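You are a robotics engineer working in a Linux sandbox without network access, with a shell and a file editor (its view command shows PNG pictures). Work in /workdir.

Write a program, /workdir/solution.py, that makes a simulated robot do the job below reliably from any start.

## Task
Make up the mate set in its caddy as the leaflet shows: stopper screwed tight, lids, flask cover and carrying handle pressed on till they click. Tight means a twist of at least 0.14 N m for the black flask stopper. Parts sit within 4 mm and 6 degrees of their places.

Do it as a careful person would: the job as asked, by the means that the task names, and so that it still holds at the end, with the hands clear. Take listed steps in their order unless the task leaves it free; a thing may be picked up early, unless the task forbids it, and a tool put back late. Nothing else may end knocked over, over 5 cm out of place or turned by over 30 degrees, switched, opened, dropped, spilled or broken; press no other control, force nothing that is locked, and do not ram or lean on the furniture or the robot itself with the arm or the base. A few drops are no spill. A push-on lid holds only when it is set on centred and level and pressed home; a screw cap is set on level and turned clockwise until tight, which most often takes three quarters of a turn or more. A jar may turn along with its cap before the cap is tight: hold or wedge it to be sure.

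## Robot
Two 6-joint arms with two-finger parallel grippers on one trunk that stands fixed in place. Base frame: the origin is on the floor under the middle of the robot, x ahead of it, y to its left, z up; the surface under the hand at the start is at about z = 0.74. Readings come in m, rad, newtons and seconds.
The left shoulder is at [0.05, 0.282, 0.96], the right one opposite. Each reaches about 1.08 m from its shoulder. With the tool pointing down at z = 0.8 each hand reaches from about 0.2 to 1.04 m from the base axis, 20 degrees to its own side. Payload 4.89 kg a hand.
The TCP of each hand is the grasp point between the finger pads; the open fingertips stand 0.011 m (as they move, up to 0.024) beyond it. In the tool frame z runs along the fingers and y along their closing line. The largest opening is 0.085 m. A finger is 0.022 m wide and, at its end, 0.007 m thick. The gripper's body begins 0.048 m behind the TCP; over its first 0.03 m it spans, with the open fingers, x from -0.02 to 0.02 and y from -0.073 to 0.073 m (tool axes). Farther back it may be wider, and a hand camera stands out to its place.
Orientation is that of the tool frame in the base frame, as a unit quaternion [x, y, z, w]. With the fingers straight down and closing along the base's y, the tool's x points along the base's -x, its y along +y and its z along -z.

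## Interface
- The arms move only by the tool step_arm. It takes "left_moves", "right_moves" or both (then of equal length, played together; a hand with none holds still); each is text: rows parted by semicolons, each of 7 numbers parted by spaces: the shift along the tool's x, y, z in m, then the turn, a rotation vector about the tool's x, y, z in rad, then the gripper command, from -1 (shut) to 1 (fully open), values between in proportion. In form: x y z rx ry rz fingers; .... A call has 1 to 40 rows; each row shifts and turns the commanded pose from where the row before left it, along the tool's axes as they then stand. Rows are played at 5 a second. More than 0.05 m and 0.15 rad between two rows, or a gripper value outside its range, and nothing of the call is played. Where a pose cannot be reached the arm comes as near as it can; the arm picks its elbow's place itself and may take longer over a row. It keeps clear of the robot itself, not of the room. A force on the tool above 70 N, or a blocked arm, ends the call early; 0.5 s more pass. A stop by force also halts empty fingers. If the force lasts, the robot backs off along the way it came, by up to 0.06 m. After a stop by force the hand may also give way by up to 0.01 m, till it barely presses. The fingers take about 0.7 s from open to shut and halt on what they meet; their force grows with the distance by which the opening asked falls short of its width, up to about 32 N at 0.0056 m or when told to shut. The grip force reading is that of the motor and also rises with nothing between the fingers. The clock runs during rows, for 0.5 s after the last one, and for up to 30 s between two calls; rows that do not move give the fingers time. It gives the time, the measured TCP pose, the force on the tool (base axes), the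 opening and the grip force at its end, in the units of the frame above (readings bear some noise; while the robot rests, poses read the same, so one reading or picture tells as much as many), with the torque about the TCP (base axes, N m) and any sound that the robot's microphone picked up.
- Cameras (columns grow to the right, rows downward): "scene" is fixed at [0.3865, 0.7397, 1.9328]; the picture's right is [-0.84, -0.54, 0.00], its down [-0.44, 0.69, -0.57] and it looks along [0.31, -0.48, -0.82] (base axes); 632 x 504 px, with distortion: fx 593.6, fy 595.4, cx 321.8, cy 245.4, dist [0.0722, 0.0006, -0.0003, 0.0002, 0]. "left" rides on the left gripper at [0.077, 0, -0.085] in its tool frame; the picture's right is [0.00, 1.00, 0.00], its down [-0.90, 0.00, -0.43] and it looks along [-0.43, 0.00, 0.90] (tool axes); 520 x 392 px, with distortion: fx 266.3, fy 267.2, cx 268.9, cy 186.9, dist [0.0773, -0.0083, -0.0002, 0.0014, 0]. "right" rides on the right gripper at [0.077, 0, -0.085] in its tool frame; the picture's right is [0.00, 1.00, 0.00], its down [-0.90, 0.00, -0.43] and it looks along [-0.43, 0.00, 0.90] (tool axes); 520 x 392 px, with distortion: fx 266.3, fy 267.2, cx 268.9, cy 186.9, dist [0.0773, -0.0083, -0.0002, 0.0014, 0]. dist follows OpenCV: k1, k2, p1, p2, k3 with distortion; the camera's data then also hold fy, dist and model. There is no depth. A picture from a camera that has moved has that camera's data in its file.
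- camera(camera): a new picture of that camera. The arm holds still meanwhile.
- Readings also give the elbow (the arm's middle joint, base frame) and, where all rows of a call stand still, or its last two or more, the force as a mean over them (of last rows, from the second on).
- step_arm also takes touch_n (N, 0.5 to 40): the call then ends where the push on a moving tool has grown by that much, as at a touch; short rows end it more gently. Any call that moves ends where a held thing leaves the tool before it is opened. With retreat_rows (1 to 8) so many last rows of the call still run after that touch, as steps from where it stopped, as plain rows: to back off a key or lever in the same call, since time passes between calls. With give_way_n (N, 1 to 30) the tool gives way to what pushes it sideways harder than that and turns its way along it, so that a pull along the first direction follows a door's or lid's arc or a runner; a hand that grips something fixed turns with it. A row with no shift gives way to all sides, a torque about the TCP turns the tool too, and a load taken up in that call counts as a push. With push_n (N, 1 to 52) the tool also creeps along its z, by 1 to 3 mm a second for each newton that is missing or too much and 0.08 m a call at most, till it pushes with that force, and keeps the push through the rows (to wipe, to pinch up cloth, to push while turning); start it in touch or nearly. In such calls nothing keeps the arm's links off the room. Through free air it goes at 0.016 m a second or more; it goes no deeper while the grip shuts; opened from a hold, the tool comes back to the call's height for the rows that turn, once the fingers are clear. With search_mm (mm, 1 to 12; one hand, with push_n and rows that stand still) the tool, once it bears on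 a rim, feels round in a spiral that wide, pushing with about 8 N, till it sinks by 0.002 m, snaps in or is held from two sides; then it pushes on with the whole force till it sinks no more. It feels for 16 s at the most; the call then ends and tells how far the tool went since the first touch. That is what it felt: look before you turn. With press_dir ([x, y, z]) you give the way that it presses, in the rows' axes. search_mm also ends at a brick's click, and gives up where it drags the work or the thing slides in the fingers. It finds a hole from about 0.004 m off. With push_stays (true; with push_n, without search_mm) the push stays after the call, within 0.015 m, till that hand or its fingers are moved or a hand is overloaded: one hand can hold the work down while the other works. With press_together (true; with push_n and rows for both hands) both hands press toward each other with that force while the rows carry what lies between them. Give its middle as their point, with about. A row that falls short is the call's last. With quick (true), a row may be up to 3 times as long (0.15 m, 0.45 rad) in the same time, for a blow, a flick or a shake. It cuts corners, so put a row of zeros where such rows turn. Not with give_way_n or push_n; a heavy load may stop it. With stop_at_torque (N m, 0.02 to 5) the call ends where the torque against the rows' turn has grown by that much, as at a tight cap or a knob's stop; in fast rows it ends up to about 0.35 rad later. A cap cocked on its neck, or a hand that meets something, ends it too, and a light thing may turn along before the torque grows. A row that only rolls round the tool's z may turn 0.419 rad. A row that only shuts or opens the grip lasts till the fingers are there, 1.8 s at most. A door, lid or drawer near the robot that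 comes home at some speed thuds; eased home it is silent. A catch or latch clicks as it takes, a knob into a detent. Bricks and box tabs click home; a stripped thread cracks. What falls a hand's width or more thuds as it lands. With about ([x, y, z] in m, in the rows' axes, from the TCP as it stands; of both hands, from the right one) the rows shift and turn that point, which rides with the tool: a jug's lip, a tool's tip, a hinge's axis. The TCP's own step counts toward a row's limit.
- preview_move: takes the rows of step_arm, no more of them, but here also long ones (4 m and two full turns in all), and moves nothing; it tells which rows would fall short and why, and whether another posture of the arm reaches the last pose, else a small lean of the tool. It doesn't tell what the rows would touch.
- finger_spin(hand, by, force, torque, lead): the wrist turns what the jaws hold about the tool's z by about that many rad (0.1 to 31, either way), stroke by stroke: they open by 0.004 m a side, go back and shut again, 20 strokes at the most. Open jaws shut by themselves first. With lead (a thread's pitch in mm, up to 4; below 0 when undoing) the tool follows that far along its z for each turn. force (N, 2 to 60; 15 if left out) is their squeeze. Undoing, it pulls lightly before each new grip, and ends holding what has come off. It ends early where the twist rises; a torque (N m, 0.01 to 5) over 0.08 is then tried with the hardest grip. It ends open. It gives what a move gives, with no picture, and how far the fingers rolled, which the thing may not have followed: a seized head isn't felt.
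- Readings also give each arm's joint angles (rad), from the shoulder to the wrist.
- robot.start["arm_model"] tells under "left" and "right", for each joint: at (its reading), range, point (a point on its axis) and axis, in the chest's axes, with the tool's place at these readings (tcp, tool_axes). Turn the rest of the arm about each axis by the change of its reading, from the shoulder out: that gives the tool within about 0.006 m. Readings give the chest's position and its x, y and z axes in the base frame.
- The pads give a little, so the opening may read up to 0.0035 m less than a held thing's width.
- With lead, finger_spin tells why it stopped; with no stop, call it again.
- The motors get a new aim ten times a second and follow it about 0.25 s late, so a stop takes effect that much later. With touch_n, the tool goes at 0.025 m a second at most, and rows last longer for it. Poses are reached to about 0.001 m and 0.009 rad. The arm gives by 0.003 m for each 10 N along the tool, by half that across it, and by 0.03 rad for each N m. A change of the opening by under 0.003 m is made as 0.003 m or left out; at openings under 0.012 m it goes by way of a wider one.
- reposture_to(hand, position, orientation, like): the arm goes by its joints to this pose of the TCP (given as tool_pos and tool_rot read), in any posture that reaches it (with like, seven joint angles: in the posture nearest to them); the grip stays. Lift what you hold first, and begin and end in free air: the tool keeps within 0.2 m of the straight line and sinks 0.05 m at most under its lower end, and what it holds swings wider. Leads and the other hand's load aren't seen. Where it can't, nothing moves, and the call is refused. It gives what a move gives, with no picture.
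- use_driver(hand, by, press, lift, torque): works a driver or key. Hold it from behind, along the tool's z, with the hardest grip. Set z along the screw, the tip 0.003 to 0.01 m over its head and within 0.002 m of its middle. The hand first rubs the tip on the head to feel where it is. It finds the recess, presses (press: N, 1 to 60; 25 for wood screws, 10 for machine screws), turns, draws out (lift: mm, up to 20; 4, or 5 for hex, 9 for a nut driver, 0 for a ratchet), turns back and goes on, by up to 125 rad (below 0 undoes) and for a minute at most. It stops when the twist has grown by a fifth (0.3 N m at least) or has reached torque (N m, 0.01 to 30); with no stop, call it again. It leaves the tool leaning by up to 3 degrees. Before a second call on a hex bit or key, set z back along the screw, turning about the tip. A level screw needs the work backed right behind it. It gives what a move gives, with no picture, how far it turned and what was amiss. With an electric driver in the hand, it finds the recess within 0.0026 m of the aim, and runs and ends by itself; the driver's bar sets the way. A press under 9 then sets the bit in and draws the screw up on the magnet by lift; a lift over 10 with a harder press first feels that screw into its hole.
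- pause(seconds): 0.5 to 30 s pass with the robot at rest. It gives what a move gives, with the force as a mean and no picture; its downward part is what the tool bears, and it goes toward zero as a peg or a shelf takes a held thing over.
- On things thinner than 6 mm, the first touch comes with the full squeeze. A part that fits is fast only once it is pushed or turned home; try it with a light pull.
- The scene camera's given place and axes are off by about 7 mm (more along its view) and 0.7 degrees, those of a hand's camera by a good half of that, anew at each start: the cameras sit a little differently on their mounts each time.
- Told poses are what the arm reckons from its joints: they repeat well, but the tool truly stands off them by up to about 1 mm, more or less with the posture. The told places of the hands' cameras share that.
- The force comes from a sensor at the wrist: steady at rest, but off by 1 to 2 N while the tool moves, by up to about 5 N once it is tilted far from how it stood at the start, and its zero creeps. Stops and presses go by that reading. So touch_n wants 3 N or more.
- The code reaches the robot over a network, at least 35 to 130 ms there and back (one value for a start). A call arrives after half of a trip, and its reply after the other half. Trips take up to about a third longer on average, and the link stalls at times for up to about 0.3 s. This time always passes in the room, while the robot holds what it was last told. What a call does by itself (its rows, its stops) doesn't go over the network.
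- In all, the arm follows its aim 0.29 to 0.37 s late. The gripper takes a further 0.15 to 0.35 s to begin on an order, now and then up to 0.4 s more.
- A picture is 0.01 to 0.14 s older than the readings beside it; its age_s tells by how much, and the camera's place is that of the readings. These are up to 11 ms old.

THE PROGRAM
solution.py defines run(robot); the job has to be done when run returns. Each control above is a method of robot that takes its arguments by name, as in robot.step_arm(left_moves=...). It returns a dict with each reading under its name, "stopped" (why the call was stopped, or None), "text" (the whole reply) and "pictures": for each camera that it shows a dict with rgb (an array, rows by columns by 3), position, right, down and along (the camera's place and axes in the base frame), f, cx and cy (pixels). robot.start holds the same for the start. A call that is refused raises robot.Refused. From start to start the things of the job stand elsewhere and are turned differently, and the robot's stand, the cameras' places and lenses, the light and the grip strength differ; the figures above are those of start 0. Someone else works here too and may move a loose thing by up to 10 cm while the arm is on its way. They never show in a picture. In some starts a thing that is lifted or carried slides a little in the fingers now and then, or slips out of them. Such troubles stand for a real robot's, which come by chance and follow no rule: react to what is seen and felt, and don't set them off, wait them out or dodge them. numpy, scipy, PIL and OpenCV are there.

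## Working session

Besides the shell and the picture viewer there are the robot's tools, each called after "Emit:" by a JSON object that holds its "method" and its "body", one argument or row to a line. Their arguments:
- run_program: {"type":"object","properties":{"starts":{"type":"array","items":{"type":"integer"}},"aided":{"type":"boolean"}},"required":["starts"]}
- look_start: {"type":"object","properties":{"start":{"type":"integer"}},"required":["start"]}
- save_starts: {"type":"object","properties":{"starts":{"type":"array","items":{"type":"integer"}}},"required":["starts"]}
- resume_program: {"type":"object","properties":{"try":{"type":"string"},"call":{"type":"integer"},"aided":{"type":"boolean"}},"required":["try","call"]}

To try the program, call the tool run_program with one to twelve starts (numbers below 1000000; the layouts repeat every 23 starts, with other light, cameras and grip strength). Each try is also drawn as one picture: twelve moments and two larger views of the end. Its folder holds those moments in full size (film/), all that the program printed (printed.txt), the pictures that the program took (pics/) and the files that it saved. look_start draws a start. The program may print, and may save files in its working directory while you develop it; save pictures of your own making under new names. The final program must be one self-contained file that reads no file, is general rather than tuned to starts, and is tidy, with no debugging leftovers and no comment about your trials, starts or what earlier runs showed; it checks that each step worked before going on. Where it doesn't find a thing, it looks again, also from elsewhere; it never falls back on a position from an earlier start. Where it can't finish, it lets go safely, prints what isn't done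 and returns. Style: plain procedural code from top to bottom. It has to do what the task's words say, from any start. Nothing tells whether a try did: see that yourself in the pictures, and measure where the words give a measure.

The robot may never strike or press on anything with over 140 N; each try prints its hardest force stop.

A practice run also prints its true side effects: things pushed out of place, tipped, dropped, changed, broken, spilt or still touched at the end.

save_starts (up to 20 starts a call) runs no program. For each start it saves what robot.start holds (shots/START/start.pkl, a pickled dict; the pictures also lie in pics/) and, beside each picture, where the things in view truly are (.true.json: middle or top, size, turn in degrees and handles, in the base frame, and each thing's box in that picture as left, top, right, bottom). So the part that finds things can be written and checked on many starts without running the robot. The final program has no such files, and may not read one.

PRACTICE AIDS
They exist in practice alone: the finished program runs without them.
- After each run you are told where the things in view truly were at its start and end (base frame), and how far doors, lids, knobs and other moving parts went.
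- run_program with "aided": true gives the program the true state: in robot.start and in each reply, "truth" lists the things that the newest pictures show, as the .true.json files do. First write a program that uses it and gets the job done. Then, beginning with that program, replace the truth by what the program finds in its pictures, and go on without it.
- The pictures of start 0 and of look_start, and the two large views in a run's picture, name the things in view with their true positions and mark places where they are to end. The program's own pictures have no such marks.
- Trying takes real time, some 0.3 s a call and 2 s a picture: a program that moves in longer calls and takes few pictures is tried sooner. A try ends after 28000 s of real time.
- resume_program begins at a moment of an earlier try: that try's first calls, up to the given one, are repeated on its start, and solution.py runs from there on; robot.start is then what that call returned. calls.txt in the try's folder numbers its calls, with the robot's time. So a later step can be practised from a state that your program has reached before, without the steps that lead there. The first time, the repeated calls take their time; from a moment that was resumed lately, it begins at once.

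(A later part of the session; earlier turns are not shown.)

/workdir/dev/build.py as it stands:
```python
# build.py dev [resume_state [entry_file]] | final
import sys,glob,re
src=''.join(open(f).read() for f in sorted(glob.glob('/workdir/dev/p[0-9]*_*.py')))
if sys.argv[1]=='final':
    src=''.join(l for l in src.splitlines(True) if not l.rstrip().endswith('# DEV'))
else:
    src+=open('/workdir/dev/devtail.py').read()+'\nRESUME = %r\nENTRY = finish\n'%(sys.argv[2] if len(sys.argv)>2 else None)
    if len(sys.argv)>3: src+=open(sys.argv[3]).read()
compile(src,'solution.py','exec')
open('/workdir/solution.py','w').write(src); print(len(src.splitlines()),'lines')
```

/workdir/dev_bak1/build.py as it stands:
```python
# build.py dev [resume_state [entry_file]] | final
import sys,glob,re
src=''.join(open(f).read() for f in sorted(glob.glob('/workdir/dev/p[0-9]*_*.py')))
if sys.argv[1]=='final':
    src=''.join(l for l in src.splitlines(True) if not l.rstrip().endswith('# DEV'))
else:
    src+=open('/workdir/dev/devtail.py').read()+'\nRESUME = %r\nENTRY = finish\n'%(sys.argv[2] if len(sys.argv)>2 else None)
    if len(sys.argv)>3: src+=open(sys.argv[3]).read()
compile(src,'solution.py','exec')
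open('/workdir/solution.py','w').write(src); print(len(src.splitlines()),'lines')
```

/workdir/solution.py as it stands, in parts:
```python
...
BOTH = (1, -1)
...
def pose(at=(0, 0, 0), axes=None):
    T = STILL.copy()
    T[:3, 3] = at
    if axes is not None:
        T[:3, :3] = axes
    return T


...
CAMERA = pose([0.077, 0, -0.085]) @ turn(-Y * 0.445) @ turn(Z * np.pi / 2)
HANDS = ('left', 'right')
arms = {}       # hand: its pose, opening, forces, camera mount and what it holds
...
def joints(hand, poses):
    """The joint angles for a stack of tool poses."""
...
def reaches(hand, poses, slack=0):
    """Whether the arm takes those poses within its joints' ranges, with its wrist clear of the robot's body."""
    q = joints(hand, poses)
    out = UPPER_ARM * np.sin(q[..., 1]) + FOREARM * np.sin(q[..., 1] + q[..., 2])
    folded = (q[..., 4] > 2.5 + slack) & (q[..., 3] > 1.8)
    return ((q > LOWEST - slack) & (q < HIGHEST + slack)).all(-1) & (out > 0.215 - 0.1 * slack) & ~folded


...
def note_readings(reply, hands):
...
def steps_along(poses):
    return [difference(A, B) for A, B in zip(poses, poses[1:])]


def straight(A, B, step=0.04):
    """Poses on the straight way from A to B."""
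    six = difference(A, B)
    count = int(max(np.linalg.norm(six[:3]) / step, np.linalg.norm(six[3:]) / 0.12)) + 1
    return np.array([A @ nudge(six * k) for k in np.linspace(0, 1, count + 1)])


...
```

Emit:
{"method": "run_program", "body": {
  "starts": [254,255,257,258,260,261,263,264]
}}

```text
start 254: the program ran to its end; ended at 1520 s after 622 calls; force stops 0; side effects: none; picture: runs/041_start254/film.png
truly, at the start (base frame, m): mate caddy middle [0.83, -0.04, 0.768], turned -159.0 degrees; caddy divider middle [0.83, 0.18, 0.784], turned 0.0 degrees; caddy divider middle [0.875, 0.18, 0.784], turned 0.0 degrees; caddy divider middle [0.92, 0.18, 0.784], turned 0.0 degrees; slim blue flask middle [0.734, 0.466, 0.768], turned -176.0 degrees; small wooden mate middle [0.751, 0.161, 0.791], turned -135.0 degrees; steel mate straw middle [0.93, 0.275, 0.826], turned -90.0 degrees; straw brush middle [0.93, 0.335, 0.814], turned -90.0 degrees; green yerba tin middle [0.895, -0.314, 0.789], turned 2.0 degrees; white pourer middle [0.812, -0.352, 0.764], turned -23.0 degrees; red sugar tin middle [1.013, -0.27, 0.784], turned -162.0 degrees; white pourer middle [0.974, -0.368, 0.764], turned -173.0 degrees; black flask stopper middle [0.692, 0.281, 0.765], turned -46.0 degrees; steel flask cover middle [0.684, 0.389, 0.766], turned 76.0 degrees; green tin lid middle [0.652, -0.381, 0.765], turned -138.0 degrees; red tin lid middle [0.688, -0.248, 0.766], turned -79.0 degrees
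truly, at the end (base frame, m): mate caddy middle [0.7, -0.039, 0.768], turned -90.0 degrees; caddy divider middle [0.711, 0.029, 0.781], turned -90.0 degrees; caddy divider middle [0.711, -0.039, 0.781], turned -90.0 degrees; caddy divider middle [0.711, -0.107, 0.781], turned -90.0 degrees; slim blue flask middle [0.71, 0.063, 0.819], turned 126.0 degrees; small wooden mate middle [0.71, -0.141, 0.788], turned 145.0 degrees; steel mate straw middle [0.66, 0.03, 0.821], turned -59.0 degrees; straw brush middle [0.66, -0.106, 0.808], turned -170.0 degrees; green yerba tin middle [0.712, -0.005, 0.786], turned 90.0 degrees; red sugar tin middle [0.711, -0.072, 0.786], turned 120.0 degrees; steel flask cover middle [0.71, 0.063, 0.894], turned 116.0 degrees; green tin lid middle [0.712, -0.005, 0.831], turned -68.0 degrees; red tin lid middle [0.711, -0.072, 0.831], turned -60.0 degrees; carrying handle middle [0.711, -0.039, 0.864], turned 90.0 degrees
The set is made up.

start 255: the program ran to its end; ended at 370 s after 108 calls; force stops 0; side effects: none; picture: runs/041_start255/film.png
truly, at the start (base frame, m): mate caddy middle [0.778, 0.126, 0.768], turned -177.0 degrees; caddy divider middle [0.83, 0.33, 0.784], turned 0.0 degrees; caddy divider middle [0.875, 0.33, 0.784], turned 0.0 degrees; caddy divider middle [0.92, 0.33, 0.784], turned 0.0 degrees; slim blue flask middle [0.966, 0.626, 0.767], turned 175.0 degrees; small wooden mate middle [0.702, 0.332, 0.791], turned -41.0 degrees; steel mate straw middle [0.93, 0.425, 0.826], turned -90.0 degrees; straw brush middle [0.93, 0.485, 0.814], turned -90.0 degrees; green yerba tin middle [1.036, -0.203, 0.769], turned 94.0 degrees; white pourer middle [0.791, -0.146, 0.764],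 turned -89.0 degrees; red sugar tin middle [0.879, -0.239, 0.789], turned -89.0 degrees; white pourer middle [0.791, -0.228, 0.764], turned 135.0 degrees; black flask stopper middle [0.661, 0.493, 0.754], turned 21.0 degrees; steel flask cover middle [0.825, 0.52, 0.771], turned 24.0 degrees; green tin lid middle [0.671, -0.137, 0.769], turned 140.0 degrees; red tin lid middle [0.68, -0.226, 0.769], turned -166.0 degrees
truly, at the end (base frame, m): mate caddy middle [0.7, 0.07, 0.768], turned -90.0 degrees; caddy divider middle [0.83, 0.33, 0.784], turned 0.0 degrees; caddy divider middle [0.875, 0.33, 0.784], turned 0.0 degrees; caddy divider middle [0.92, 0.33, 0.784], turned 0.0 degrees; slim blue flask middle [0.966, 0.626, 0.767], turned 175.0 degrees; small wooden mate middle [0.702, 0.332, 0.791], turned -41.0 degrees; steel mate straw middle [0.93, 0.425, 0.826], turned -90.0 degrees; straw brush middle [0.93, 0.485, 0.814], turned -90.0 degrees; green yerba tin middle [1.036, -0.203, 0.769], turned 94.0 degrees; white pourer middle [0.791, -0.146, 0.764], turned -89.0 degrees; red sugar tin middle [0.879, -0.239, 0.789], turned -89.0 degrees; white pourer middle [0.791, -0.228, 0.764], turned 135.0 degrees; black flask stopper middle [0.661, 0.493, 0.754], turned 21.0 degrees; steel flask cover middle [0.825, 0.52, 0.771], turned 24.0 degrees; green tin lid middle [0.671, -0.137, 0.769], turned 140.0 degrees; red tin lid middle [0.68, -0.226, 0.769], turned -166.0 degrees
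Stopped: the right hand did not arrive: None.
Not done: divider 1, divider 2, divider 3, green tin, red tin, mate, flask, stopper, pourer 1, pourer 2, red lid, green lid, cover, straw, brush, handle.

start 257: the program ran to its end; ended at 1533 s after 634 calls; force stops 0; side effects: none; picture: runs/041_start257/film.png
truly, at the start (base frame, m): mate caddy middle [0.824, 0.124, 0.768], turned 37.0 degrees; caddy divider middle [0.828, 0.378, 0.784], turned 0.0 degrees; caddy divider middle [0.873, 0.379, 0.784], turned 0.0 degrees; caddy divider middle [0.918, 0.379, 0.784], turned 0.0 degrees; slim blue flask middle [0.823, 0.509, 0.822], turned -33.0 degrees; small wooden mate middle [0.743, 0.375, 0.791], turned -90.0 degrees; steel mate straw middle [0.927, 0.474, 0.826], turned -90.0 degrees; straw brush middle [0.927, 0.534, 0.813], turned -90.0 degrees; green yerba tin middle [0.899, -0.078, 0.789], turned -5.0 degrees; white pourer middle [0.823, -0.161, 0.764], turned 53.0 degrees; red sugar tin middle [0.91, -0.19, 0.789], turned -90.0 degrees; white pourer middle [0.984, -0.146, 0.764], turned -179.0 degrees; black flask stopper middle [0.694, 0.461, 0.766], turned -121.0 degrees; steel flask cover middle [0.669, 0.547, 0.769], turned -62.0 degrees; green tin lid middle [0.744, -0.071, 0.769], turned -153.0 degrees; red tin lid middle [0.74, -0.19, 0.769], turned 180.0 degrees
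truly, at the end (base frame, m): mate caddy middle [0.693, 0.12, 0.768], turned 90.0 degrees; caddy divider middle [0.683, 0.052, 0.781], turned -90.0 degrees; caddy divider middle [0.682, 0.12, 0.781], turned -90.0 degrees; caddy divider middle [0.682, 0.188, 0.781], turned -89.0 degrees; slim blue flask middle [0.682, 0.017, 0.819], turned -76.0 degrees; small wooden mate middle [0.683, 0.221, 0.788], turned 173.0 degrees; steel mate straw middle [0.732, 0.052, 0.821], turned -81.0 degrees; straw brush middle [0.732, 0.188, 0.808], turned -97.0 degrees; green yerba tin middle [0.681, 0.086, 0.786], turned -57.0 degrees; red sugar tin middle [0.683, 0.155, 0.786], turned 61.0 degrees; steel flask cover middle [0.682, 0.017, 0.894], turned -103.0 degrees; green tin lid middle [0.681, 0.086, 0.831], turned 149.0 degrees; red tin lid middle [0.683, 0.155, 0.831], turned 119.0 degrees; carrying handle middle [0.682, 0.12, 0.864], turned 90.0 degrees
The set is made up.

start 258: the program ran to its end; ended at 1212 s after 543 calls; force stops 0; side effects: none; picture: runs/041_start258/film.png
truly, at the start (base frame, m): mate caddy middle [0.778, 0.148, 0.768], turned 91.0 degrees; caddy divider middle [0.83, 0.38, 0.784], turned 0.0 degrees; caddy divider middle [0.875, 0.38, 0.784], turned 0.0 degrees; caddy divider middle [0.92, 0.38, 0.784], turned 0.0 degrees; slim blue flask middle [0.878, 0.557, 0.822], turned 86.0 degrees; small wooden mate middle [0.746, 0.41, 0.791], turned 151.0 degrees; steel mate straw middle [0.93, 0.475, 0.826], turned -90.0 degrees; straw brush middle [0.93, 0.535, 0.813], turned -90.0 degrees; green yerba tin middle [1.003, 0.009, 0.778], turned -87.0 degrees; white pourer middle [0.883, -0.029, 0.758], turned -34.0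 degrees; red sugar tin middle [0.923, -0.119, 0.789], turned 101.0 degrees; white pourer middle [1.012, -0.161, 0.755], turned -77.0 degrees; black flask stopper middle [0.829, 0.451, 0.765], turned -86.0 degrees; steel flask cover middle [0.731, 0.548, 0.771], turned 92.0 degrees; green tin lid middle [0.677, -0.09, 0.769], turned 8.0 degrees; red tin lid middle [0.74, -0.19, 0.769], turned 180.0 degrees
truly, at the end (base frame, m): mate caddy middle [0.693, 0.119, 0.768], turned 89.0 degrees; caddy divider middle [0.683, 0.187, 0.781], turned -91.0 degrees; small wooden mate middle [0.684, 0.221, 0.788], turned 49.0 degrees; steel mate straw middle [0.732, 0.05, 0.821], turned -80.0 degrees; straw brush middle [0.733, 0.186, 0.808], turned -97.0 degrees; green tin lid middle [0.683, 0.084, 0.831], turned -12.0 degrees; red tin lid middle [0.683, 0.152, 0.831], turned -134.0 degrees; carrying handle middle [0.682, 0.119, 0.864], turned 89.0 degrees
The set is made up.

start 260: the program ran to its end; ended at 2447 s after 987 calls; force stops 0; side effects: none; picture: runs/041_start260/film.png
truly, at the start (base frame, m): mate caddy middle [0.845, 0.097, 0.768], turned 27.0 degrees; caddy divider middle [0.873, 0.33, 0.784], turned -3.0 degrees; caddy divider middle [0.918, 0.328, 0.784], turned -3.0 degrees; caddy divider middle [0.963, 0.325, 0.784], turned -3.0 degrees; slim blue flask middle [0.875, 0.444, 0.822], turned -179.0 degrees; small wooden mate middle [0.762, 0.316, 0.791], turned 166.0 degrees; steel mate straw middle [0.979, 0.419, 0.826], turned -93.0 degrees; straw brush middle [0.982, 0.479, 0.813], turned -93.0 degrees; green yerba tin middle [1.017, -0.022, 0.769], turned 9.0 degrees; white pourer middle [0.911, -0.16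, 0.764], turned -180.0 degrees; red sugar tin middle [1.005, -0.228, 0.789], turned -109.0 degrees; white pourer middle [0.844, -0.236, 0.764], turned 139.0 degrees; black flask stopper middle [0.743, 0.408, 0.766], turned -13.0 degrees; steel flask cover middle [0.882, 0.549, 0.767], turned 134.0 degrees; green tin lid middle [0.727, -0.084, 0.764], turned 33.0 degrees; red tin lid middle [0.711, -0.251, 0.767], turned 135.0 degrees
truly, at the end (base frame, m): mate caddy middle [0.782, 0.063, 0.768], turned 107.0 degrees; caddy divider middle [0.792, -0.004, 0.781], turned -73.0 degrees; caddy divider middle [0.772, 0.06, 0.781], turned -73.0 degrees; caddy divider middle [0.752, 0.125, 0.781], turned -73.0 degrees; slim blue flask middle [0.802, -0.037, 0.819], turned 153.0 degrees; small wooden mate middle [0.742, 0.158, 0.788], turned 107.0 degrees; steel mate straw middle [0.839, 0.009, 0.821], turned -176.0 degrees; straw brush middle [0.799, 0.141, 0.808], turned 133.0 degrees; green yerba tin middle [0.781, 0.027, 0.786], turned -176.0 degrees; red sugar tin middle [0.763, 0.093, 0.786], turned -10.0 degrees; steel flask cover middle [0.802, -0.037, 0.894], turned 52.0 degrees; green tin lid middle [0.781, 0.027, 0.831], turned -75.0 degrees; red tin lid middle [0.763, 0.093, 0.831], turned -123.0 degrees; carrying handle middle [0.772, 0.06, 0.864], turned 107.0 degrees
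The set is made up.

start 261: the program ran to its end; ended at 1661 s after 740 calls; force stops 0; side effects: none; picture: runs/041_start261/film.png
truly, at the start (base frame, m): mate caddy middle [0.833, -0.042, 0.768], turned -158.0 degrees; caddy divider middle [0.825, 0.189, 0.784], turned -3.0 degrees; caddy divider middle [0.87, 0.186, 0.784], turned -3.0 degrees; caddy divider middle [0.915, 0.184, 0.784], turned -3.0 degrees; slim blue flask middle [0.866, 0.376, 0.822], turned 0.0 degrees; small wooden mate middle [0.742, 0.166, 0.791], turned -18.0 degrees; steel mate straw middle [0.93, 0.278, 0.826], turned -93.0 degrees; straw brush middle [0.934, 0.338, 0.813], turned -93.0 degrees; green yerba tin middle [0.942, -0.226, 0.784], turned 135.0 degrees; white pourer middle [0.768, -0.291, 0.764], turned 149.0 degrees; red sugar tin middle [0.927, -0.371, 0.789], turned 2.0 degrees; white pourer middle [0.825, -0.39, 0.764], turned -90.0 degrees; black flask stopper middle [0.777, 0.274, 0.765], turned -160.0 degrees; steel flask cover middle [0.673, 0.345, 0.768], turned -1.0 degrees; green tin lid middle [0.669, -0.26, 0.765], turned -124.0 degrees; red tin lid middle [0.726, -0.391, 0.769], turned -59.0 degrees
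truly, at the end (base frame, m): mate caddy middle [0.733, -0.037, 0.768], turned -107.0 degrees; caddy divider middle [0.763, 0.025, 0.781], turned -107.0 degrees; caddy divider middle [0.743, -0.04, 0.781], turned -107.0 degrees; caddy divider middle [0.723, -0.105, 0.781], turned -107.0 degrees; slim blue flask middle [0.771, 0.058, 0.819], turned -27.0 degrees; small wooden mate middle [0.713, -0.139, 0.788], turned -99.0 degrees; steel mate straw middle [0.715, 0.04, 0.821], turned -75.0 degrees; straw brush middle [0.675, -0.09, 0.808], turned -119.0 degrees; red sugar tin middle [0.733, -0.073, 0.786], turned 78.0 degrees; steel flask cover middle [0.771, 0.058, 0.894], turned 61.0 degrees; green tin lid middle [0.753, -0.006, 0.831], turned -33.0 degrees; red tin lid middle [0.733, -0.073, 0.831], turned 14.0 degrees; carrying handle middle [0.743, -0.04, 0.864], turned 73.0 degrees
The set is made up.

start 263: the program ran to its end; ended at 1305 s after 600 calls; force stops 0; side effects: none; picture: runs/041_start263/film.png
truly, at the start (base frame, m): mate caddy middle [0.825, -0.052, 0.768], turned -91.0 degrees; caddy divider middle [0.83, 0.18, 0.784], turned 0.0 degrees; caddy divider middle [0.875, 0.18, 0.784], turned 0.0 degrees; caddy divider middle [0.92, 0.18, 0.784], turned 0.0 degrees; slim blue flask middle [0.853, 0.481, 0.767], turned 179.0 degrees; small wooden mate middle [0.702, 0.133, 0.791], turned 140.0 degrees; steel mate straw middle [0.93, 0.275, 0.826], turned -90.0 degrees; straw brush middle [0.93, 0.335, 0.814], turned -90.0 degrees; green yerba tin middle [0.839, -0.267, 0.789], turned -108.0 degrees; white pourer middle [1.006, -0.356, 0.76], turned -135.0 degrees; red sugar tin middle [0.945, -0.181, 0.768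], turned 169.0 degrees; white pourer middle [0.827, -0.392, 0.764], turned -91.0 degrees; black flask stopper middle [0.641, 0.285, 0.76], turned -87.0 degrees; steel flask cover middle [0.763, 0.338, 0.771], turned 37.0 degrees; green tin lid middle [0.694, -0.233, 0.765], turned -72.0 degrees; red tin lid middle [0.736, -0.356, 0.769], turned 152.0 degrees
truly, at the end (base frame, m): mate caddy middle [0.732, -0.037, 0.768], turned -107.0 degrees; caddy divider middle [0.762, 0.025, 0.781], turned -107.0 degrees; caddy divider middle [0.742, -0.04, 0.781], turned -107.0 degrees; caddy divider middle [0.722, -0.105, 0.781], turned -107.0 degrees; slim blue flask middle [0.772, 0.059, 0.819], turned 154.0 degrees; small wooden mate middle [0.712, -0.139, 0.788], turned 41.0 degrees; steel mate straw middle [0.713, 0.039, 0.821], turned -76.0 degrees; straw brush middle [0.675, -0.09, 0.808], turned -112.0 degrees; red sugar tin middle [0.733, -0.072, 0.786], turned -130.0 degrees; steel flask cover middle [0.772, 0.059, 0.894], turned 10.0 degrees; red tin lid middle [0.733, -0.072, 0.831], turned -176.0 degrees; carrying handle middle [0.742, -0.04, 0.864], turned 73.0 degrees
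The set is made up.

start 264: the program ran to its end; ended at 2029 s after 786 calls; force stops 0; side effects: none; picture: runs/041_start264/film.png
truly, at the start (base frame, m): mate caddy middle [0.86, 0.047, 0.768], turned -32.0 degrees; caddy divider middle [0.83, 0.28, 0.784], turned 0.0 degrees; caddy divider middle [0.875, 0.28, 0.784], turned 0.0 degrees; caddy divider middle [0.92, 0.28, 0.784], turned 0.0 degrees; slim blue flask middle [0.757, 0.566, 0.768], turned -176.0 degrees; small wooden mate middle [0.705, 0.272, 0.791], turned 15.0 degrees; steel mate straw middle [0.93, 0.375, 0.826], turned -90.0 degrees; straw brush middle [0.93, 0.435, 0.814], turned -90.0 degrees; green yerba tin middle [1.076, -0.17, 0.769], turned -100.0 degrees; white pourer middle [0.925, -0.158, 0.764], turned 8.0 degrees; red sugar tin middle [0.911, -0.289, 0.789], turned -94.0 degrees; white pourer middle [1.001, -0.257, 0.762], turned 75.0 degrees; black flask stopper middle [0.866, 0.405, 0.765], turned 17.0 degrees; steel flask cover middle [0.667, 0.471, 0.766], turned 50.0 degrees; green tin lid middle [0.701, -0.155, 0.769], turned 34.0 degrees; red tin lid middle [0.727, -0.264, 0.769], turned 72.0 degrees
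truly, at the end (base frame, m): mate caddy middle [0.731, 0.05, 0.768], turned -82.0 degrees; caddy divider middle [0.732, 0.119, 0.781], turned -81.0 degrees; caddy divider middle [0.742, 0.051, 0.781], turned -82.0 degrees; caddy divider middle [0.752, -0.016, 0.781], turned -82.0 degrees; slim blue flask middle [0.727, 0.154, 0.819], turned -2.0 degrees; small wooden mate middle [0.757, -0.049, 0.788], turned -72.0 degrees; steel mate straw middle [0.682, 0.112, 0.821], turned -52.0 degrees; straw brush middle [0.702, -0.023, 0.808], turned -89.0 degrees; green yerba tin middle [0.737, 0.084, 0.786], turned -150.0 degrees; red sugar tin middle [0.748, 0.018, 0.786], turned 4.0 degrees; steel flask cover middle [0.727, 0.154, 0.894], turned 53.0 degrees; green tin lid middle [0.737, 0.084, 0.831], turned 98.0 degrees; red tin lid middle [0.748, 0.018, 0.831], turned 142.0 degrees; carrying handle middle [0.742, 0.051, 0.864], turned 98.0 degrees
The set is made up.
```

```bash
cd /workdir; awk '{printf "%s:%s:%s ", $1,$2,substr($4,1,4)} END{print ""}' runs/041_start255/calls.txt; ls runs/041_start255/pics/*.png | awk -F/ '{print $4}' | tr '\n' ' '; ls runs/041_start255/film; for f in $(ls runs/041_start255/pics/*right.json | tail -12); do echo $f $(cut -c1-140 $f); done; sed -n '/# -* keeping track/,/# -* choosing grips/p' solution.py
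```

```text
1:1.5:step 2:2.6:step 3:6.7:step 4:9.8:step 5:9.9:came 6:12.6:step 7:12.6:came 8:17.4:step 9:17.4:came 10:24.6:step 11:24.6:came 12:28.7:step 13:28.8:came 14:36.3:step 15:36.3:came 16:42.5:step 17:42.5:came 18:46.9:step 19:50.6:step 20:50.6:came 21:53.3:step 22:53.4:came 23:58.1:step 24:58.1:came 25:65.1:step 26:65.1:came 27:69.0:step 28:69.1:came 29:76.7:step 30:76.7:came 31:82.8:step 32:82.9:came 33:117.7:step 34:119.6:step 35:126.3:step 36:126.3:came 37:127.3:step 38:130.4:step 39:130.4:came 40:132.2:step 41:133.7:step 42:133.7:came 43:139.7:step 44:139.7:came 45:140.8:step 46:143.6:step 47:145.3:step 48:146.7:step 49:146.8:came 50:174.4:step 51:176.3:step 52:181.3:step 53:182.2:step 54:183.9:step 55:197.2:step 56:201.3:step 57:201.3:came 58:204.1:step 59:204.1:came 60:209.0:step 61:209.1:came 62:216.3:step 63:216.3:came 64:220.4:step 65:220.5:came 66:228.1:step 67:228.1:came 68:234.2:step 69:234.3:came 70:238.6:step 71:254.7:step 72:254.7:came 73:261.7:step 74:261.7:came 75:268.2:step 76:268.2:came 77:275.9:step 78:275.9:came 79:288.9:step 80:288.9:came 81:297.6:step 82:297.7:came 83:304.0:step 84:304.1:came 85:336.1:step 86:349.9:step 87:350.7:step 88:351.6:step 89:352.5:step 90:353.4:step 91:354.3:step 92:355.2:step 93:356.1:step 94:357.0:step 95:357.9:step 96:358.8:step 97:359.7:step 98:360.6:step 99:361.5:step 100:362.3:step 101:363.3:step 102:364.2:step 103:365.1:step 104:366.0:step 105:366.9:step 106:367.7:step 107:368.6:step 108:369.6:step 
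000_left.png 000_right.png 000_scene.png 006_left.png 009_left.png 011_left.png 014_left.png 016_left.png 019_left.png 022_left.png 026_right.png 028_right.png 031_right.png 034_right.png 036_right.png 039_right.png 042_right.png 048_left.png 051_left.png 055_left.png 057_left.png 063_left.png 074_left.png 076_left.png 079_left.png 081_left.png 084_left.png 086_left.png 089_left.png 093_right.png 095_right.png 098_right.png 100_right.png 103_right.png 105_right.png 107_right.png 00_0s.png
01_13s.png
02_43s.png
03_58s.png
04_77s.png
05_126s.png
06_141s.png
07_197s.png
08_220s.png
09_255s.png
10_336s.png
11_370s.png
runs/041_start255/pics/031_right.json {"position": [0.7871, -0.284, 1.1748], "right": [0.9848, 0.1738, -0.0011], "down": [0.1573, -0.8882, 0.4318], "along": [0.0741, -0.4254, -0.
runs/041_start255/pics/034_right.json {"position": [0.7802, -0.3181, 1.1749], "right": [-1.0, 0.0026, 0.004], "down": [0.0041, 0.9008, 0.4341], "along": [-0.0025, 0.4341, -0.9008
runs/041_start255/pics/036_right.json {"position": [0.6972, -0.071, 1.1662], "right": [-0.9631, 0.269, -0.0049], "down": [0.2276, 0.8243, 0.5184], "along": [0.1435, 0.4982, -0.85
runs/041_start255/pics/039_right.json {"position": [0.8364, -0.0882, 1.1749], "right": [0.6759, -0.737, -0.0005], "down": [-0.6655, -0.6105, 0.4293], "along": [-0.3167, -0.2898,
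runs/041_start255/pics/042_right.json {"position": [0.7299, -0.1221, 1.1113], "right": [-0.1969, 0.9804, 0.0029], "down": [0.4512, 0.088, 0.888], "along": [0.8705, 0.1762, -0.459
runs/041_start255/pics/093_right.json {"position": [0.6421, -0.2694, 1.1753], "right": [0.0016, 1.0, -0.0076], "down": [0.9017, 0.0018, 0.4323], "along": [0.4323, -0.0075, -0.901
runs/041_start255/pics/095_right.json {"position": [0.7478, -0.2696, 1.158], "right": [0.0012, 1.0, 0.0041], "down": [0.8018, -0.0035, 0.5976], "along": [0.5976, 0.0025, -0.8018]
runs/041_start255/pics/098_right.json {"position": [0.7869, -0.2856, 1.1752], "right": [0.9848, 0.1738, 0.0034], "down": [0.1558, -0.8915, 0.4254], "along": [0.077, -0.4183, -0.9
runs/041_start255/pics/100_right.json {"position": [0.7794, -0.3157, 1.1746], "right": [-1.0, 0.0046, -0.0032], "down": [0.0027, 0.9036, 0.4283], "along": [0.0048, 0.4283, -0.903
runs/041_start255/pics/103_right.json {"position": [0.6967, -0.0721, 1.1668], "right": [-0.9643, 0.2648, -0.0013], "down": [0.2264, 0.8272, 0.5144], "along": [0.1372, 0.4957, -0.
runs/041_start255/pics/105_right.json {"position": [0.8363, -0.0882, 1.1747], "right": [0.6729, -0.7396, -0.0043], "down": [-0.6666, -0.609, 0.43], "along": [-0.3207, -0.2865, -0
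runs/041_start255/pics/107_right.json {"position": [0.7307, -0.1231, 1.1113], "right": [-0.2012, 0.9796, -0.0029], "down": [0.4486, 0.0948, 0.8888], "along": [0.8708, 0.1775, -0.
# ---------------------------------------------------------------- keeping track of the room

SURVEYS = [   # for the left hand: x, y, yaw, lean and opening
    [(0.72, 0.33, 0, 0, 0.085), (0.84, 0.33, 0, 0.2, 0.085), (0.80, 0.42, 1.4, 0, 0.06), (0.78, 0.30, -1.57, 0, 0.03),
     (0.72, 0.05, -1.3, 0.1, 0.085), (0.78, 0.20, 2.4, 0, 0.085), (0.84, 0.16, -0.2, 0.65, 0.085)],
    [(0.62, 0.45, 0.5, 0, 0.085), (0.80, 0.55, 0.5, 0.2, 0.085), (0.88, 0.40, -0.5, 0.3, 0.06), (0.88, 0.15, 0.6, 0.2, 0.03),
     (0.80, 0.05, -0.3, 0.2, 0.085), (0.64, 0.10, 0, 0, 0.085), (0.70, 0.30, -2.2, 0, 0.085)]]
RACKS = {'divider 1': ('left board', 10, -75), 'divider 2': ('left board', 55, -75), 'divider 3': ('left board', 100, -75),
         'straw': ('left board', 110, 20), 'brush': ('left board', 110, 80), 'handle': ('right board', 0, -100)}
FIXTURES = ('left board', 'right board', 'leaflet')
LOOSE = ('caddy', 'handle', *DIVIDERS, 'straw', 'brush', 'flask', 'mate', 'green tin', 'red tin', 'green lid', 'red lid',
         'stopper', *POURERS, 'cover')
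RESTING = np.array([0.006, 0.006, 0.0005, 0.02, 0.02, 0.05])
STANDING = np.array([0.006, 0.006, 0.0003, 0.0007, 0.0007, 0.05])
FIRM = np.array([0.0004, 0.0002, 0.0004, 0.003, 0.004, 0.003])
SLID = np.array([0.0002, 0.0002, 0.002, 0.003, 0.003, 0.003])
SWUNG = np.array([0.004, 0.0002, 0.002, 0.003, 0.06, 0.003])
WATCHED = np.array([0.003, 0.002, 0.003, 0.04, 0.04, 0.02])
NEAR, FAR = (3, 2, 2), (12, 8, 5, 3, 2)     # how many pixels off an edge is looked for, round by round
OWN_LOOK = [   # what may have become of a load: its slide along the fingers (mm), its play, the spans, and a handicap
    (0, FIRM, NEAR, 0), (2.5, SLID, NEAR, 0.14), (5, SLID, NEAR, 0.14), (8, SLID, NEAR, 0.14), (11, SLID, FAR, 0.16),
    (0, SWUNG, NEAR, 0.28), (0, SWUNG, FAR, 0.29), (6, SWUNG, FAR, 0.36)]
OTHERS_LOOK = [(0, WATCHED, NEAR, 0), (0, WATCHED, FAR, 0.03), (4, WATCHED, NEAR, 0.05), (8, WATCHED, FAR, 0.08)]

packed = {}     # name: what it is packed on, and its place there
done = set()    # the parts that are home and fast, and the caddy once it stands at its working place


def look(robot, hand):
    """Takes a picture with a hand's camera, whose place also tells the tool's pose more finely than the readings."""
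    arm = arms[hand]
    view = arm['view'] = make_view(hand, robot.camera(camera=hand)['pictures'][hand])
    arm['offset'] = 0.7 * arm['offset'] + 0.3 * (view['tool'][:3, 3] - arm['told'][:3, 3])
    arm['at'] = view['tool']
    return view


def park(robot, hand):
    """Takes a hand out of the other's way; with a load it stays over the table."""
    goal = facing([table_edge() + 0.11 if arms[hand]['held'] else 0.5, 0.5 * arms[hand]['side'], 1.1], 0)
    while arms[hand]['held'] and goal[2, 3] < 1.25 and clearance(hand, goal[None], arms[hand]['width'], load_of(hand))[0] < 0.02:
        goal[2, 3] += 0.03
    if np.linalg.norm(arms[hand]['at'][:3, 3] - goal[:3, 3]) > 0.02:
        travel(robot, hand, goal)


def survey(robot, number):
    """Pictures of the whole table from each hand that is free."""
    views = []
    for hand in HANDS:
        if not arms[hand]['held']:
            park(robot, other(hand))
            for x, y, yaw, lean, width in SURVEYS[number % 2]:
                goal = facing([x, 0.06 + y * arms[hand]['side'], 1.09], yaw * arms[hand]['side'], lean)
                if clearance(hand, goal[None], WIDEST)[0] > 0.01:
                    arms[hand]['grip'] = 2 * width / WIDEST - 1
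                    travel(robot, hand, goal)
                    views.append(look(robot, hand))
    return views


def calibrate(views):
    """Corrects the camera mounts and the poses of all things together."""
    poses = {name: levelled(name, T) if name in LOOSE else T for name, T in world.items() if name in LOOSE + FIXTURES[:2]}
    priors = {name: (T, play_of(name, T)) for name, T in poses.items()}
    world.update(fit(views, priors, (5, 3, 2, 2), HANDS))


def play_of(name, T):
    """How far a thing that rests at that pose may be off."""
    return STANDING if name in packed or abs(T[2, 2]) > 1 - 1e-9 else RESTING


def bedded(name, T):
    """The nearest pose in which a thing rests on the ground alone, if it is that near to one; or None."""
    middle = apply(T, MODELS[name]['centre'])
    x, y, _ = (apply(T, MODELS[name]['hull']) - middle).T
    rises = np.c_[np.ones(len(x)), y, -x]
    change = linprog([1, 0, 0], -rises, headroom(name, T), bounds=[(-0.01, 0.01), (-0.15, 0.15), (-0.15, 0.15)]).x
    if change is not None and np.abs(rises @ change).max() < 0.008:
        return pose(middle + Z * change[0]) @ turn(np.r_[change[1:], 0]) @ pose(-middle) @ T


def levelled(name, T):
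    """The pose, made exact if the thing is packed or seems to stand or lie on level ground."""
    m = MODELS[name]
    if name in packed:
        seat = world[packed[name][0]] @ packed[name][1]
        return pose(np.r_[T[:2, 3], seat[2, 3]], seat[:3, :3]) if m['kind'] == 'round' else seat
    up = unit(T[2, :3] * (np.abs(T[2, :3]) > 0.12))
    lying = bedded(name, T) if name in RACKS and abs(up[2]) < 0.5 else None
    if lying is not None:
        return lying
    level = T @ pose(m['centre']) @ swing(up, T[2, :3]) @ pose(-m['centre'])
    points = apply(level, m['hull'])
    under = ground(points[points[:, 2] < points[:, 2].min() + 0.006])
    gap = points[:, 2].min() - under[0]
    return pose(-Z * gap) @ level if abs(up[2]) in (0, 1) and np.ptp(under) == 0 and abs(gap) < 0.006 else T


def usual_poses(name):
    """Where a thing would be in its rack, and in its seat."""
    places = [(RACKS[name][0], (*RACKS[name][1:], 0))] if name in RACKS else []
    places += [STEPS[name][:2]] if name in STEPS and done else []
    return [world[host] @ pose(np.array(at) * MM) for host, at in places if host in world]


def missing():
    return [name for name in FIXTURES + LOOSE if name not in world and name not in [arm['held'] for arm in arms.values()]]


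def find_missing(views, names):
    for name in missing():
        if name in names and search(name, views, usual_poses(name)) and name in LOOSE:
            world[name] = levelled(name, world[name])


def find_table(views):
    """Finds the table's edges, starting from the boards on it. What stands at its ends goes with it."""
    guesses = [world[board][:3, 3] - [0.213, 0.3125 * side, 0.011] for board, side in zip(FIXTURES, BOTH) if board in world]
    if guesses:
        T = pose([*np.mean(guesses, axis=0)[:2], world['table'][2, 3]])
        T = fit(views, {'table': (T, np.array([0.02, 0.02] + [1e-5] * 4))}, (18, 10, 5, 3))['table']
        world['table'] = world['tub and wall'] = world['chain'] = T


def learn_room(robot):
    """The first survey: finds the cameras' mounts and everything on the table."""
    world['table'] = world['unseen'] = pose([0.6, 0, 0.74])
    for hand in HANDS:
        glide(robot, hand, raised(hand, arms[hand]['at'], 1.09))
    views = []
    for number in range(2):
        views += survey(robot, number)
        for hand in HANDS if number == 0 else ():
            find_mount(hand, [view for view in views if view['hand'] == hand][1:4])
        unseen = world.pop('unseen')
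        for names in (FIXTURES[:2] + ('caddy',), FIXTURES + LOOSE):
            find_missing(views, names)
            calibrate(views)
        find_table(views)
        if not missing():
            return
        world['unseen'] = unseen
    del world['unseen']


def move_in_mind(name, T):
    """Notes a new pose of a thing, and with it that of everything that is packed on it."""
    change, world[name] = T @ inverse(world[name]), T
    for part in [part for part in packed if packed[part][0] == name]:
        move_in_mind(part, change @ world[part])


def fitted(name, views, T, play, spans, pivot=None):
    """The verdict on the pose near T that the views show, with that pose."""
    T = fit(views, {name: (T, play)}, spans, pivot=pivot)[name]
    verdict = judge(views, name, T)
    return dict(verdict, pose=T, merit=verdict['edges'] + verdict['weakest'])


def borne_out(verdict):
    """Enough for a thing that is expected at that very place, even in shade."""
    return verdict['count'] > 7 and verdict['edges'] > 0.4 and verdict['edges'] + max(verdict['colour'], verdict['weakest'] - 0.2) > 0.88


def confirm(name, views):
    """Corrects a thing's pose from the views; tells whether it is still there. A far fit must beat a near one clearly."""
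    T = levelled(name, world[name])
    near, far = (fitted(name, views, T, play_of(name, T), spans) for spans in (NEAR, FAR))
    best = far if far['merit'] > near['merit'] + 0.15 else near
    if borne_out(best):
        move_in_mind(name, best['pose'])
    return borne_out(best)


def expect(name, views):
    if not confirm(name, views):
        raise Trouble('the %s is not where it should be' % name)


def confirm_load(hand, views):
    """Makes sure of the held thing, and corrects its pose in the fingers if it has slid or swung there."""
    arm, tool = arms[hand], arms[hand]['at']
    name, cases = arm['held'], OWN_LOOK if views[0]['hand'] == hand else OTHERS_LOOK
    trials = [fitted(name, views, tool @ pose(Z * slide * MM) @ arm['hold'], play, spans, tool) for slide, play, spans, _ in cases]
    k = np.argmax([trial['merit'] - case[3] for trial, case in zip(trials, cases)])
    if not borne_out(trials[k]):
        raise Trouble('the %s does not sit in the fingers as it was taken' % name)
    if cases[k][1] is not FIRM:
        arm['hold'] = inverse(tool) @ trials[k]['pose']
    for view in views:
        view['loads'][name] = tool @ arm['hold']


def look_again(robot, number):
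    """A new survey after a mishap: what is no longer where it was is looked for."""
    views = survey(robot, number)
    for name in [name for name in FIXTURES[:2] + LOOSE if name in world]:
        near = best_views(views, apply(world[name], MODELS[name]['centre']), 4)
        if name in packed:
            world[name] = levelled(name, world[name])
            verdict, laden = judge(near, name, world[name]), name in [host for host, _ in packed.values()]
            gone = verdict['edges'] < 0.37 if name in SLENDER else verdict['edges'] < 0.25 and verdict['colour'] < 0.4
            if verdict['count'] > 40 and gone and not laden:
                del packed[name], world[name]
                done.discard(name)
        elif near and not confirm(name, near):
            lost.setdefault(name, apply(world[name], MODELS[name]['centre']))
            before = {part: world.pop(part) for part in [name] + (list(packed) if name == 'caddy' else [])}
            if name in FIXTURES + ('caddy',):
                now = world[name] if search(name, views) else before[name]
                world.update(before)
                move_in_mind(name, now)
    find_missing(views, FIXTURES + LOOSE)


def look_round(robot, hand, points, things):
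    """Pictures of those points of the room, past the things, from up to three sides that have a free way back."""
    middle, home, views = (points.min(0) + points.max(0)) / 2, arms[hand]['at'], []
    reach = np.linalg.norm(points - middle, axis=1).max()
    tools = np.array([facing(middle, yaw, lean) @ pose(-Z * (back + reach))
                      for yaw in circle(12) for lean in (0, 0.35, 0.7, 1.05) for back in (0.09, 0.2)])
    set_fingers(robot, hand, WIDEST)
    tools = tools[clearance(hand, tools, WIDEST) > 0.025]
    shares = np.array([in_sight(taken_from(arms[hand]['view'], U), points, things).mean() for U in tools])
    rays = (tools @ CAMERA)[:, :3, 3] - middle
    merits = shares ** 3 * rays[:, 2] / dot(rays, rays) ** 1.5
    rays /= np.linalg.norm(rays, axis=1, keepdims=True)
    while len(views) < 3 and merits.any():
        k = merits.argmax()
        with contextlib.suppress(Trouble):
            if route(hand, tools[k], home):
                travel(robot, hand, tools[k])
                views.append(look(robot, hand))
                merits *= np.minimum(np.linalg.norm(rays - rays[k], axis=1), 0.8)
        merits[k] = 0
    if not views:
        raise Trouble('there is no way to take a close look')
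    return views


def close_views(robot, name, points):
    """Pictures of points at which a thing is expected, by the nearer hand."""
    hand = min(HANDS, key=lambda hand: np.linalg.norm(arms[hand]['base'] - points.mean(0)))
    park(robot, other(hand))
    return look_round(robot, hand, points, {known: T for known, T in world.items() if known != name})


def inspect(robot, name):
    """Looks closely at a thing, to tell how it stands or lies. If it is not to be seen there, also where it was lost."""
    m, found = MODELS[name], []
    if name in world:
        T = world[name]
        views = close_views(robot, name, apply(T, m['hull'][::4]))
        place = apply(T, patch_of(m).mean(0))
        found = findings(name, views, [T] + rough_poses(name, views, place, attitudes(m))[:18], (9, 6, 3, 2, 2))
        if name in lost and not certain(found):
            found += findings(name, views, odd_poses(name, views, place), (9, 6, 3, 2, 2))
        if name in lost and not certain(found):
            found += sightings(name, views)
    if name in lost and not found:
        world.pop(name, None)
        place = np.r_[lost[name][:2], world['table'][2, 3] + 0.05]
        views = close_views(robot, name, np.array([place + compass(a) * out for a in circle(12) for out in (0.03, 0.08)]))
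        found = sightings(name, views)
    if not adopt_best(name, found):
        world.pop(name, None)
        raise Trouble('the %s is not to be seen' % name)
    world[name] = levelled(name, world[name])


# ---------------------------------------------------------------- choosing grips
```

View /workdir/runs/041_start255/film.png

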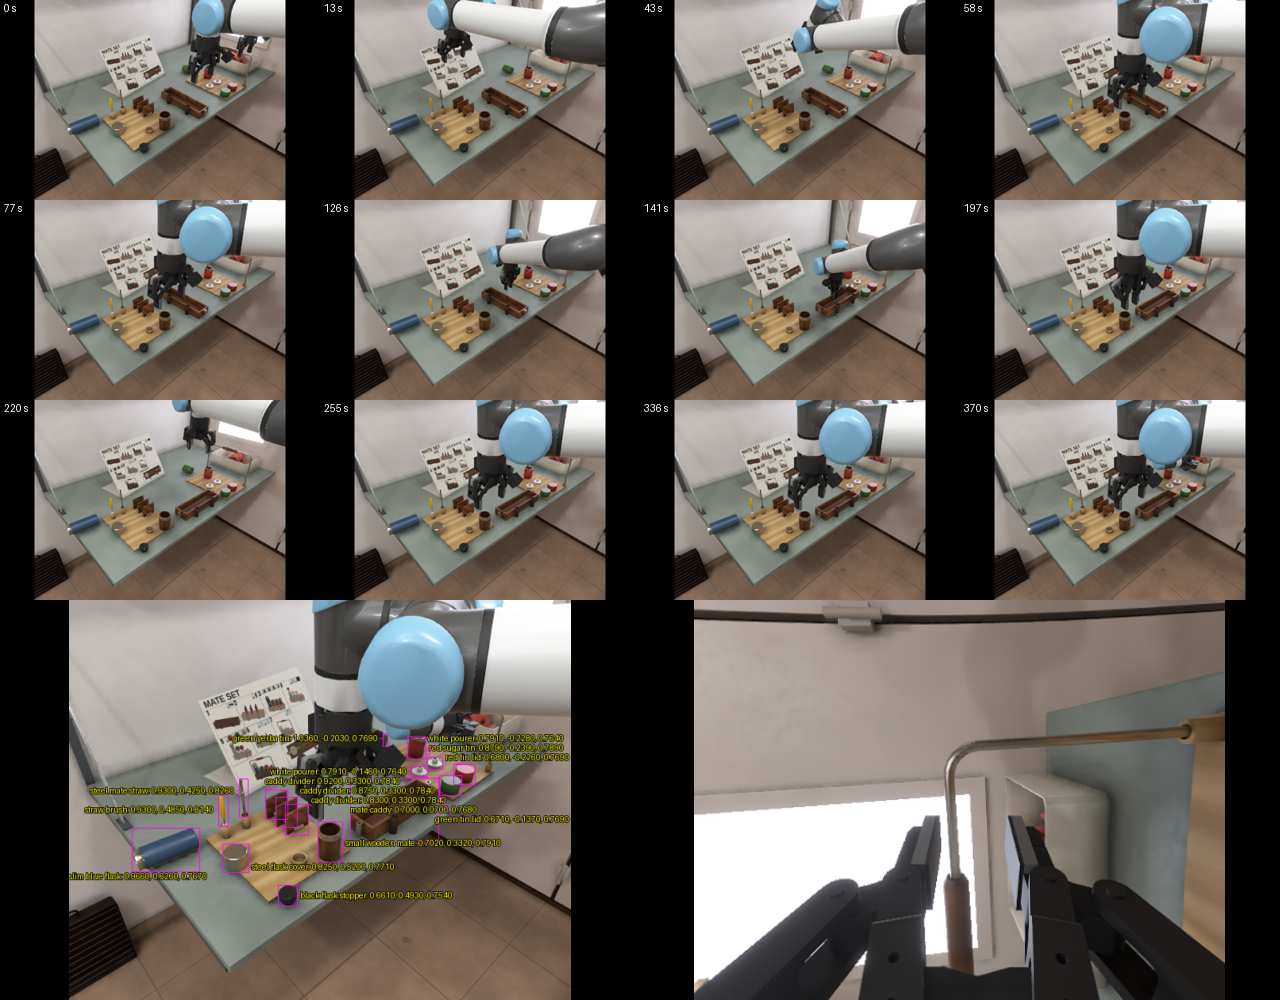

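```bash
cd /workdir/dev; python build.py final >/dev/null; cat >> ../solution.py <<'EOF'


def run(robot):
    out = open('diag.txt', 'w')
    def say(*a):
        print(*a, file=out, flush=True)
    np.set_printoptions(precision=3, suppress=True, linewidth=200)
    say(robot.start['text'])
    for hand, side in zip(HANDS, BOTH):
        arms[hand] = dict(side=side, base=np.array(robot.start['chest position']) + [0.06, 0.42 * side, 0], grip=0.0,
                          offset=np.zeros(3), held=None, hold=None, clicked=False, camera=CAMERA, white=np.full(3, 160.0))
    note_readings(robot.start, HANDS)
    a = arms['right']
    say('model joints', joints('right', a['at']), reaches('right', a['at']))
    def rows(goal):
        return '; '.join(' '.join('%.6f' % v for v in [*row, 0]) for row in steps_along(straight(a['at'], goal, 0.02)))
    for label, goal in [('up', pose(Z * 0.05) @ a['at']), ('back', a['at'] @ pose(-Z * 0.05)), ('x+', pose(X * 0.05) @ a['at']), ('y+', pose(Y * 0.05) @ a['at'])]:
        try:
            say('PREVIEW', label, robot.preview_move(right_moves=rows(goal))['text'])
        except Exception as e:
            say('refused', e)
    r = robot.step_arm(right_moves=rows(pose(Z * 0.05) @ a['at']))
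    say('UP', r['stopped'], r['text']); note_readings(r, HANDS)
    r = robot.step_arm(right_moves=rows(pose(Z * 0.05) @ a['at']))
    say('UP', r['stopped'], r['text']); note_readings(r, HANDS)
    try:
        T = pose(Z * 0.12) @ a['at']
        r = robot.reposture_to(hand='right', position=[0.5, -0.5, 1.1], orientation=[0, 1, 0, 0], like=[0.1, 0.1, 0, 1.6, 1.7, 1.57, 0.1])
        say('REPOSTURE', r['stopped'], r['text'])
    except Exception as e:
        say('refused', e)
EOF
```

```text
(no output)
```

Emit:
{"method": "resume_program", "body": {
  "try": "041_start255",
  "call": 86
}}

```text
start 255: the program ran to its end; ended at 355 s after 7 calls; force stops 0; side effects: none; picture: runs/042_start255/film.png
truly, at the start (base frame, m): mate caddy middle [0.778, 0.126, 0.768], turned -177.0 degrees; caddy divider middle [0.83, 0.33, 0.784], turned 0.0 degrees; caddy divider middle [0.875, 0.33, 0.784], turned 0.0 degrees; caddy divider middle [0.92, 0.33, 0.784], turned 0.0 degrees; slim blue flask middle [0.966, 0.626, 0.767], turned 175.0 degrees; small wooden mate middle [0.702, 0.332, 0.791], turned -41.0 degrees; steel mate straw middle [0.93, 0.425, 0.826], turned -90.0 degrees; straw brush middle [0.93, 0.485, 0.814], turned -90.0 degrees; green yerba tin middle [1.036, -0.203, 0.769], turned 94.0 degrees; white pourer middle [0.791, -0.146, 0.764], turned -89.0 degrees; red sugar tin middle [0.879, -0.239, 0.789], turned -89.0 degrees; white pourer middle [0.791, -0.228, 0.764], turned 135.0 degrees; black flask stopper middle [0.661, 0.493, 0.754], turned 21.0 degrees; steel flask cover middle [0.825, 0.52, 0.771], turned 24.0 degrees; green tin lid middle [0.671, -0.137, 0.769], turned 140.0 degrees; red tin lid middle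 [0.68, -0.226, 0.769], turned -166.0 degrees
truly, at the end (base frame, m): mate caddy middle [0.7, 0.07, 0.768], turned -90.0 degrees; caddy divider middle [0.83, 0.33, 0.784], turned 0.0 degrees; caddy divider middle [0.875, 0.33, 0.784], turned 0.0 degrees; caddy divider middle [0.92, 0.33, 0.784], turned 0.0 degrees; slim blue flask middle [0.966, 0.626, 0.767], turned 175.0 degrees; small wooden mate middle [0.702, 0.332, 0.791], turned -41.0 degrees; steel mate straw middle [0.93, 0.425, 0.826], turned -90.0 degrees; straw brush middle [0.93, 0.485, 0.814], turned -90.0 degrees; green yerba tin middle [1.036, -0.203, 0.769], turned 94.0 degrees; white pourer middle [0.791, -0.146, 0.764], turned -89.0 degrees; red sugar tin middle [0.879, -0.239, 0.789], turned -89.0 degrees; white pourer middle [0.791, -0.228, 0.764], turned 135.0 degrees; black flask stopper middle [0.661, 0.493, 0.754], turned 21.0 degrees; steel flask cover middle [0.825, 0.52, 0.771], turned 24.0 degrees; green tin lid middle [0.671, -0.137, 0.769], turned 140.0 degrees; red tin lid middle [0.68, -0.226, 0.769], turned -166.0 degrees
```

```bash
cd /workdir; cp backup/final_1.py solution.py; cat runs/042*/diag.txt | grep -v "^left_\|^chest" | cut -c1-700
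```

```text
t: 349.9
right_tool_pos: [0.6973, -0.2329, 0.9474]
right_tool_rot: [0.099, 0.742, -0.659, -0.072]
right_force: [-6.2, -3.8, -2.9]
right_moment: [-0.35, -0.04, 0.73]
right_gripper_width: 0.032
right_gripper_force: 0.0
right_joint angles: [0.379, 1.169, 0.0, 0.531, 0.339, 2.512, 1.426]
right_elbow: [0.4209, -0.269, 1.1259]
right hand out of reach, approached as far as the arm can: row 22 (row 22: the arm would meet the robot's body; short by 0.004 m and 0.07 rad)
right joints allow a turn about the tool's z of: [1.571, -4.363]
model joints [0.378 1.172 0.528 0.336 2.511 1.427] True
PREVIEW up right hand would fall short: row 1, 2, 3 (row 1: the arm would meet the robot's body; short by 0.014 m and 0.0 rad; no clear posture reaches the last pose from here; it does with the tool turned by [0.262, -0.07, 0.0] rad about the base axes)
PREVIEW back right hand would fall short: row 1, 2, 3 (row 1: the arm would meet the robot's body; short by 0.015 m and 0.0 rad; no clear posture reaches the last pose from here; it does with the tool turned by [0.175, -0.07, 0.192] rad about the base axes)
PREVIEW x+ right hand would fall short: row 1, 2, 3 (row 1: the arm would meet the robot's body; short by 0.016 m and 0.0 rad; no clear posture reaches the last pose from here; it does with the tool turned by [0.175, -0.07, 0.192] rad about the base axes)
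PREVIEW y+ right hand would fall short: row 1, 2, 3 (row 1: the arm would meet the robot's body; short by 0.014 m and 0.0 rad; no clear posture reaches the last pose from here; it does with the tool turned by [0.175, -0.07, 0.192] rad about the base axes)
UP None t: 351.5
right_tool_pos: [0.6969, -0.2328, 0.9504]
right_tool_rot: [0.099, 0.742, -0.659, -0.072]
right_force: [-5.4, -4.5, -2.9]
right_moment: [-0.33, -0.04, 0.59]
right_gripper_width: 0.042
right_gripper_force: 0.0
right_joint angles: [0.379, 1.169, 0.0, 0.527, 0.332, 2.512, 1.426]
right_elbow: [0.4209, -0.269, 1.1259]
right hand out of reach, approached as far as the arm can: row 1 (row 1: the arm would meet the robot's body; short by 0.014 m and 0.0 rad)
right joints allow a turn about the tool's z of: [1.571, -2.793]
UP None t: 352.4
right_tool_pos: [0.6972, -0.2328, 0.9545]
right_tool_rot: [0.099, 0.742, -0.659, -0.072]
right_force: [-4.9, -3.5, -3.3]
right_moment: [-0.42, 0.0, 0.55]
right_gripper_width: 0.042
right_gripper_force: 0.0
right_joint angles: [0.379, 1.166, 0.0, 0.52, 0.325, 2.512, 1.426]
right_elbow: [0.4199, -0.269, 1.127]
right hand out of reach, approached as far as the arm can: row 1 (row 1: the arm would meet the robot's body; short by 0.012 m and 0.0 rad)
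right joints allow a turn about the tool's z of: [1.571, -0.175]
REPOSTURE None t: 355.4
right_tool_pos: [0.4998, -0.4999, 1.1001]
right_tool_rot: [-0.001, 1.0, 0.001, 0.0]
right_force: [0.3, 0.2, 0.1]
right_moment: [-0.02, 0.04, 0.0]
right_gripper_width: 0.042
right_gripper_force: 0.1
right_joint angles: [-0.483, -0.15, 0.0, 1.817, 1.667, 1.571, -0.487]
right_elbow: [0.0068, -0.384, 1.38]
```

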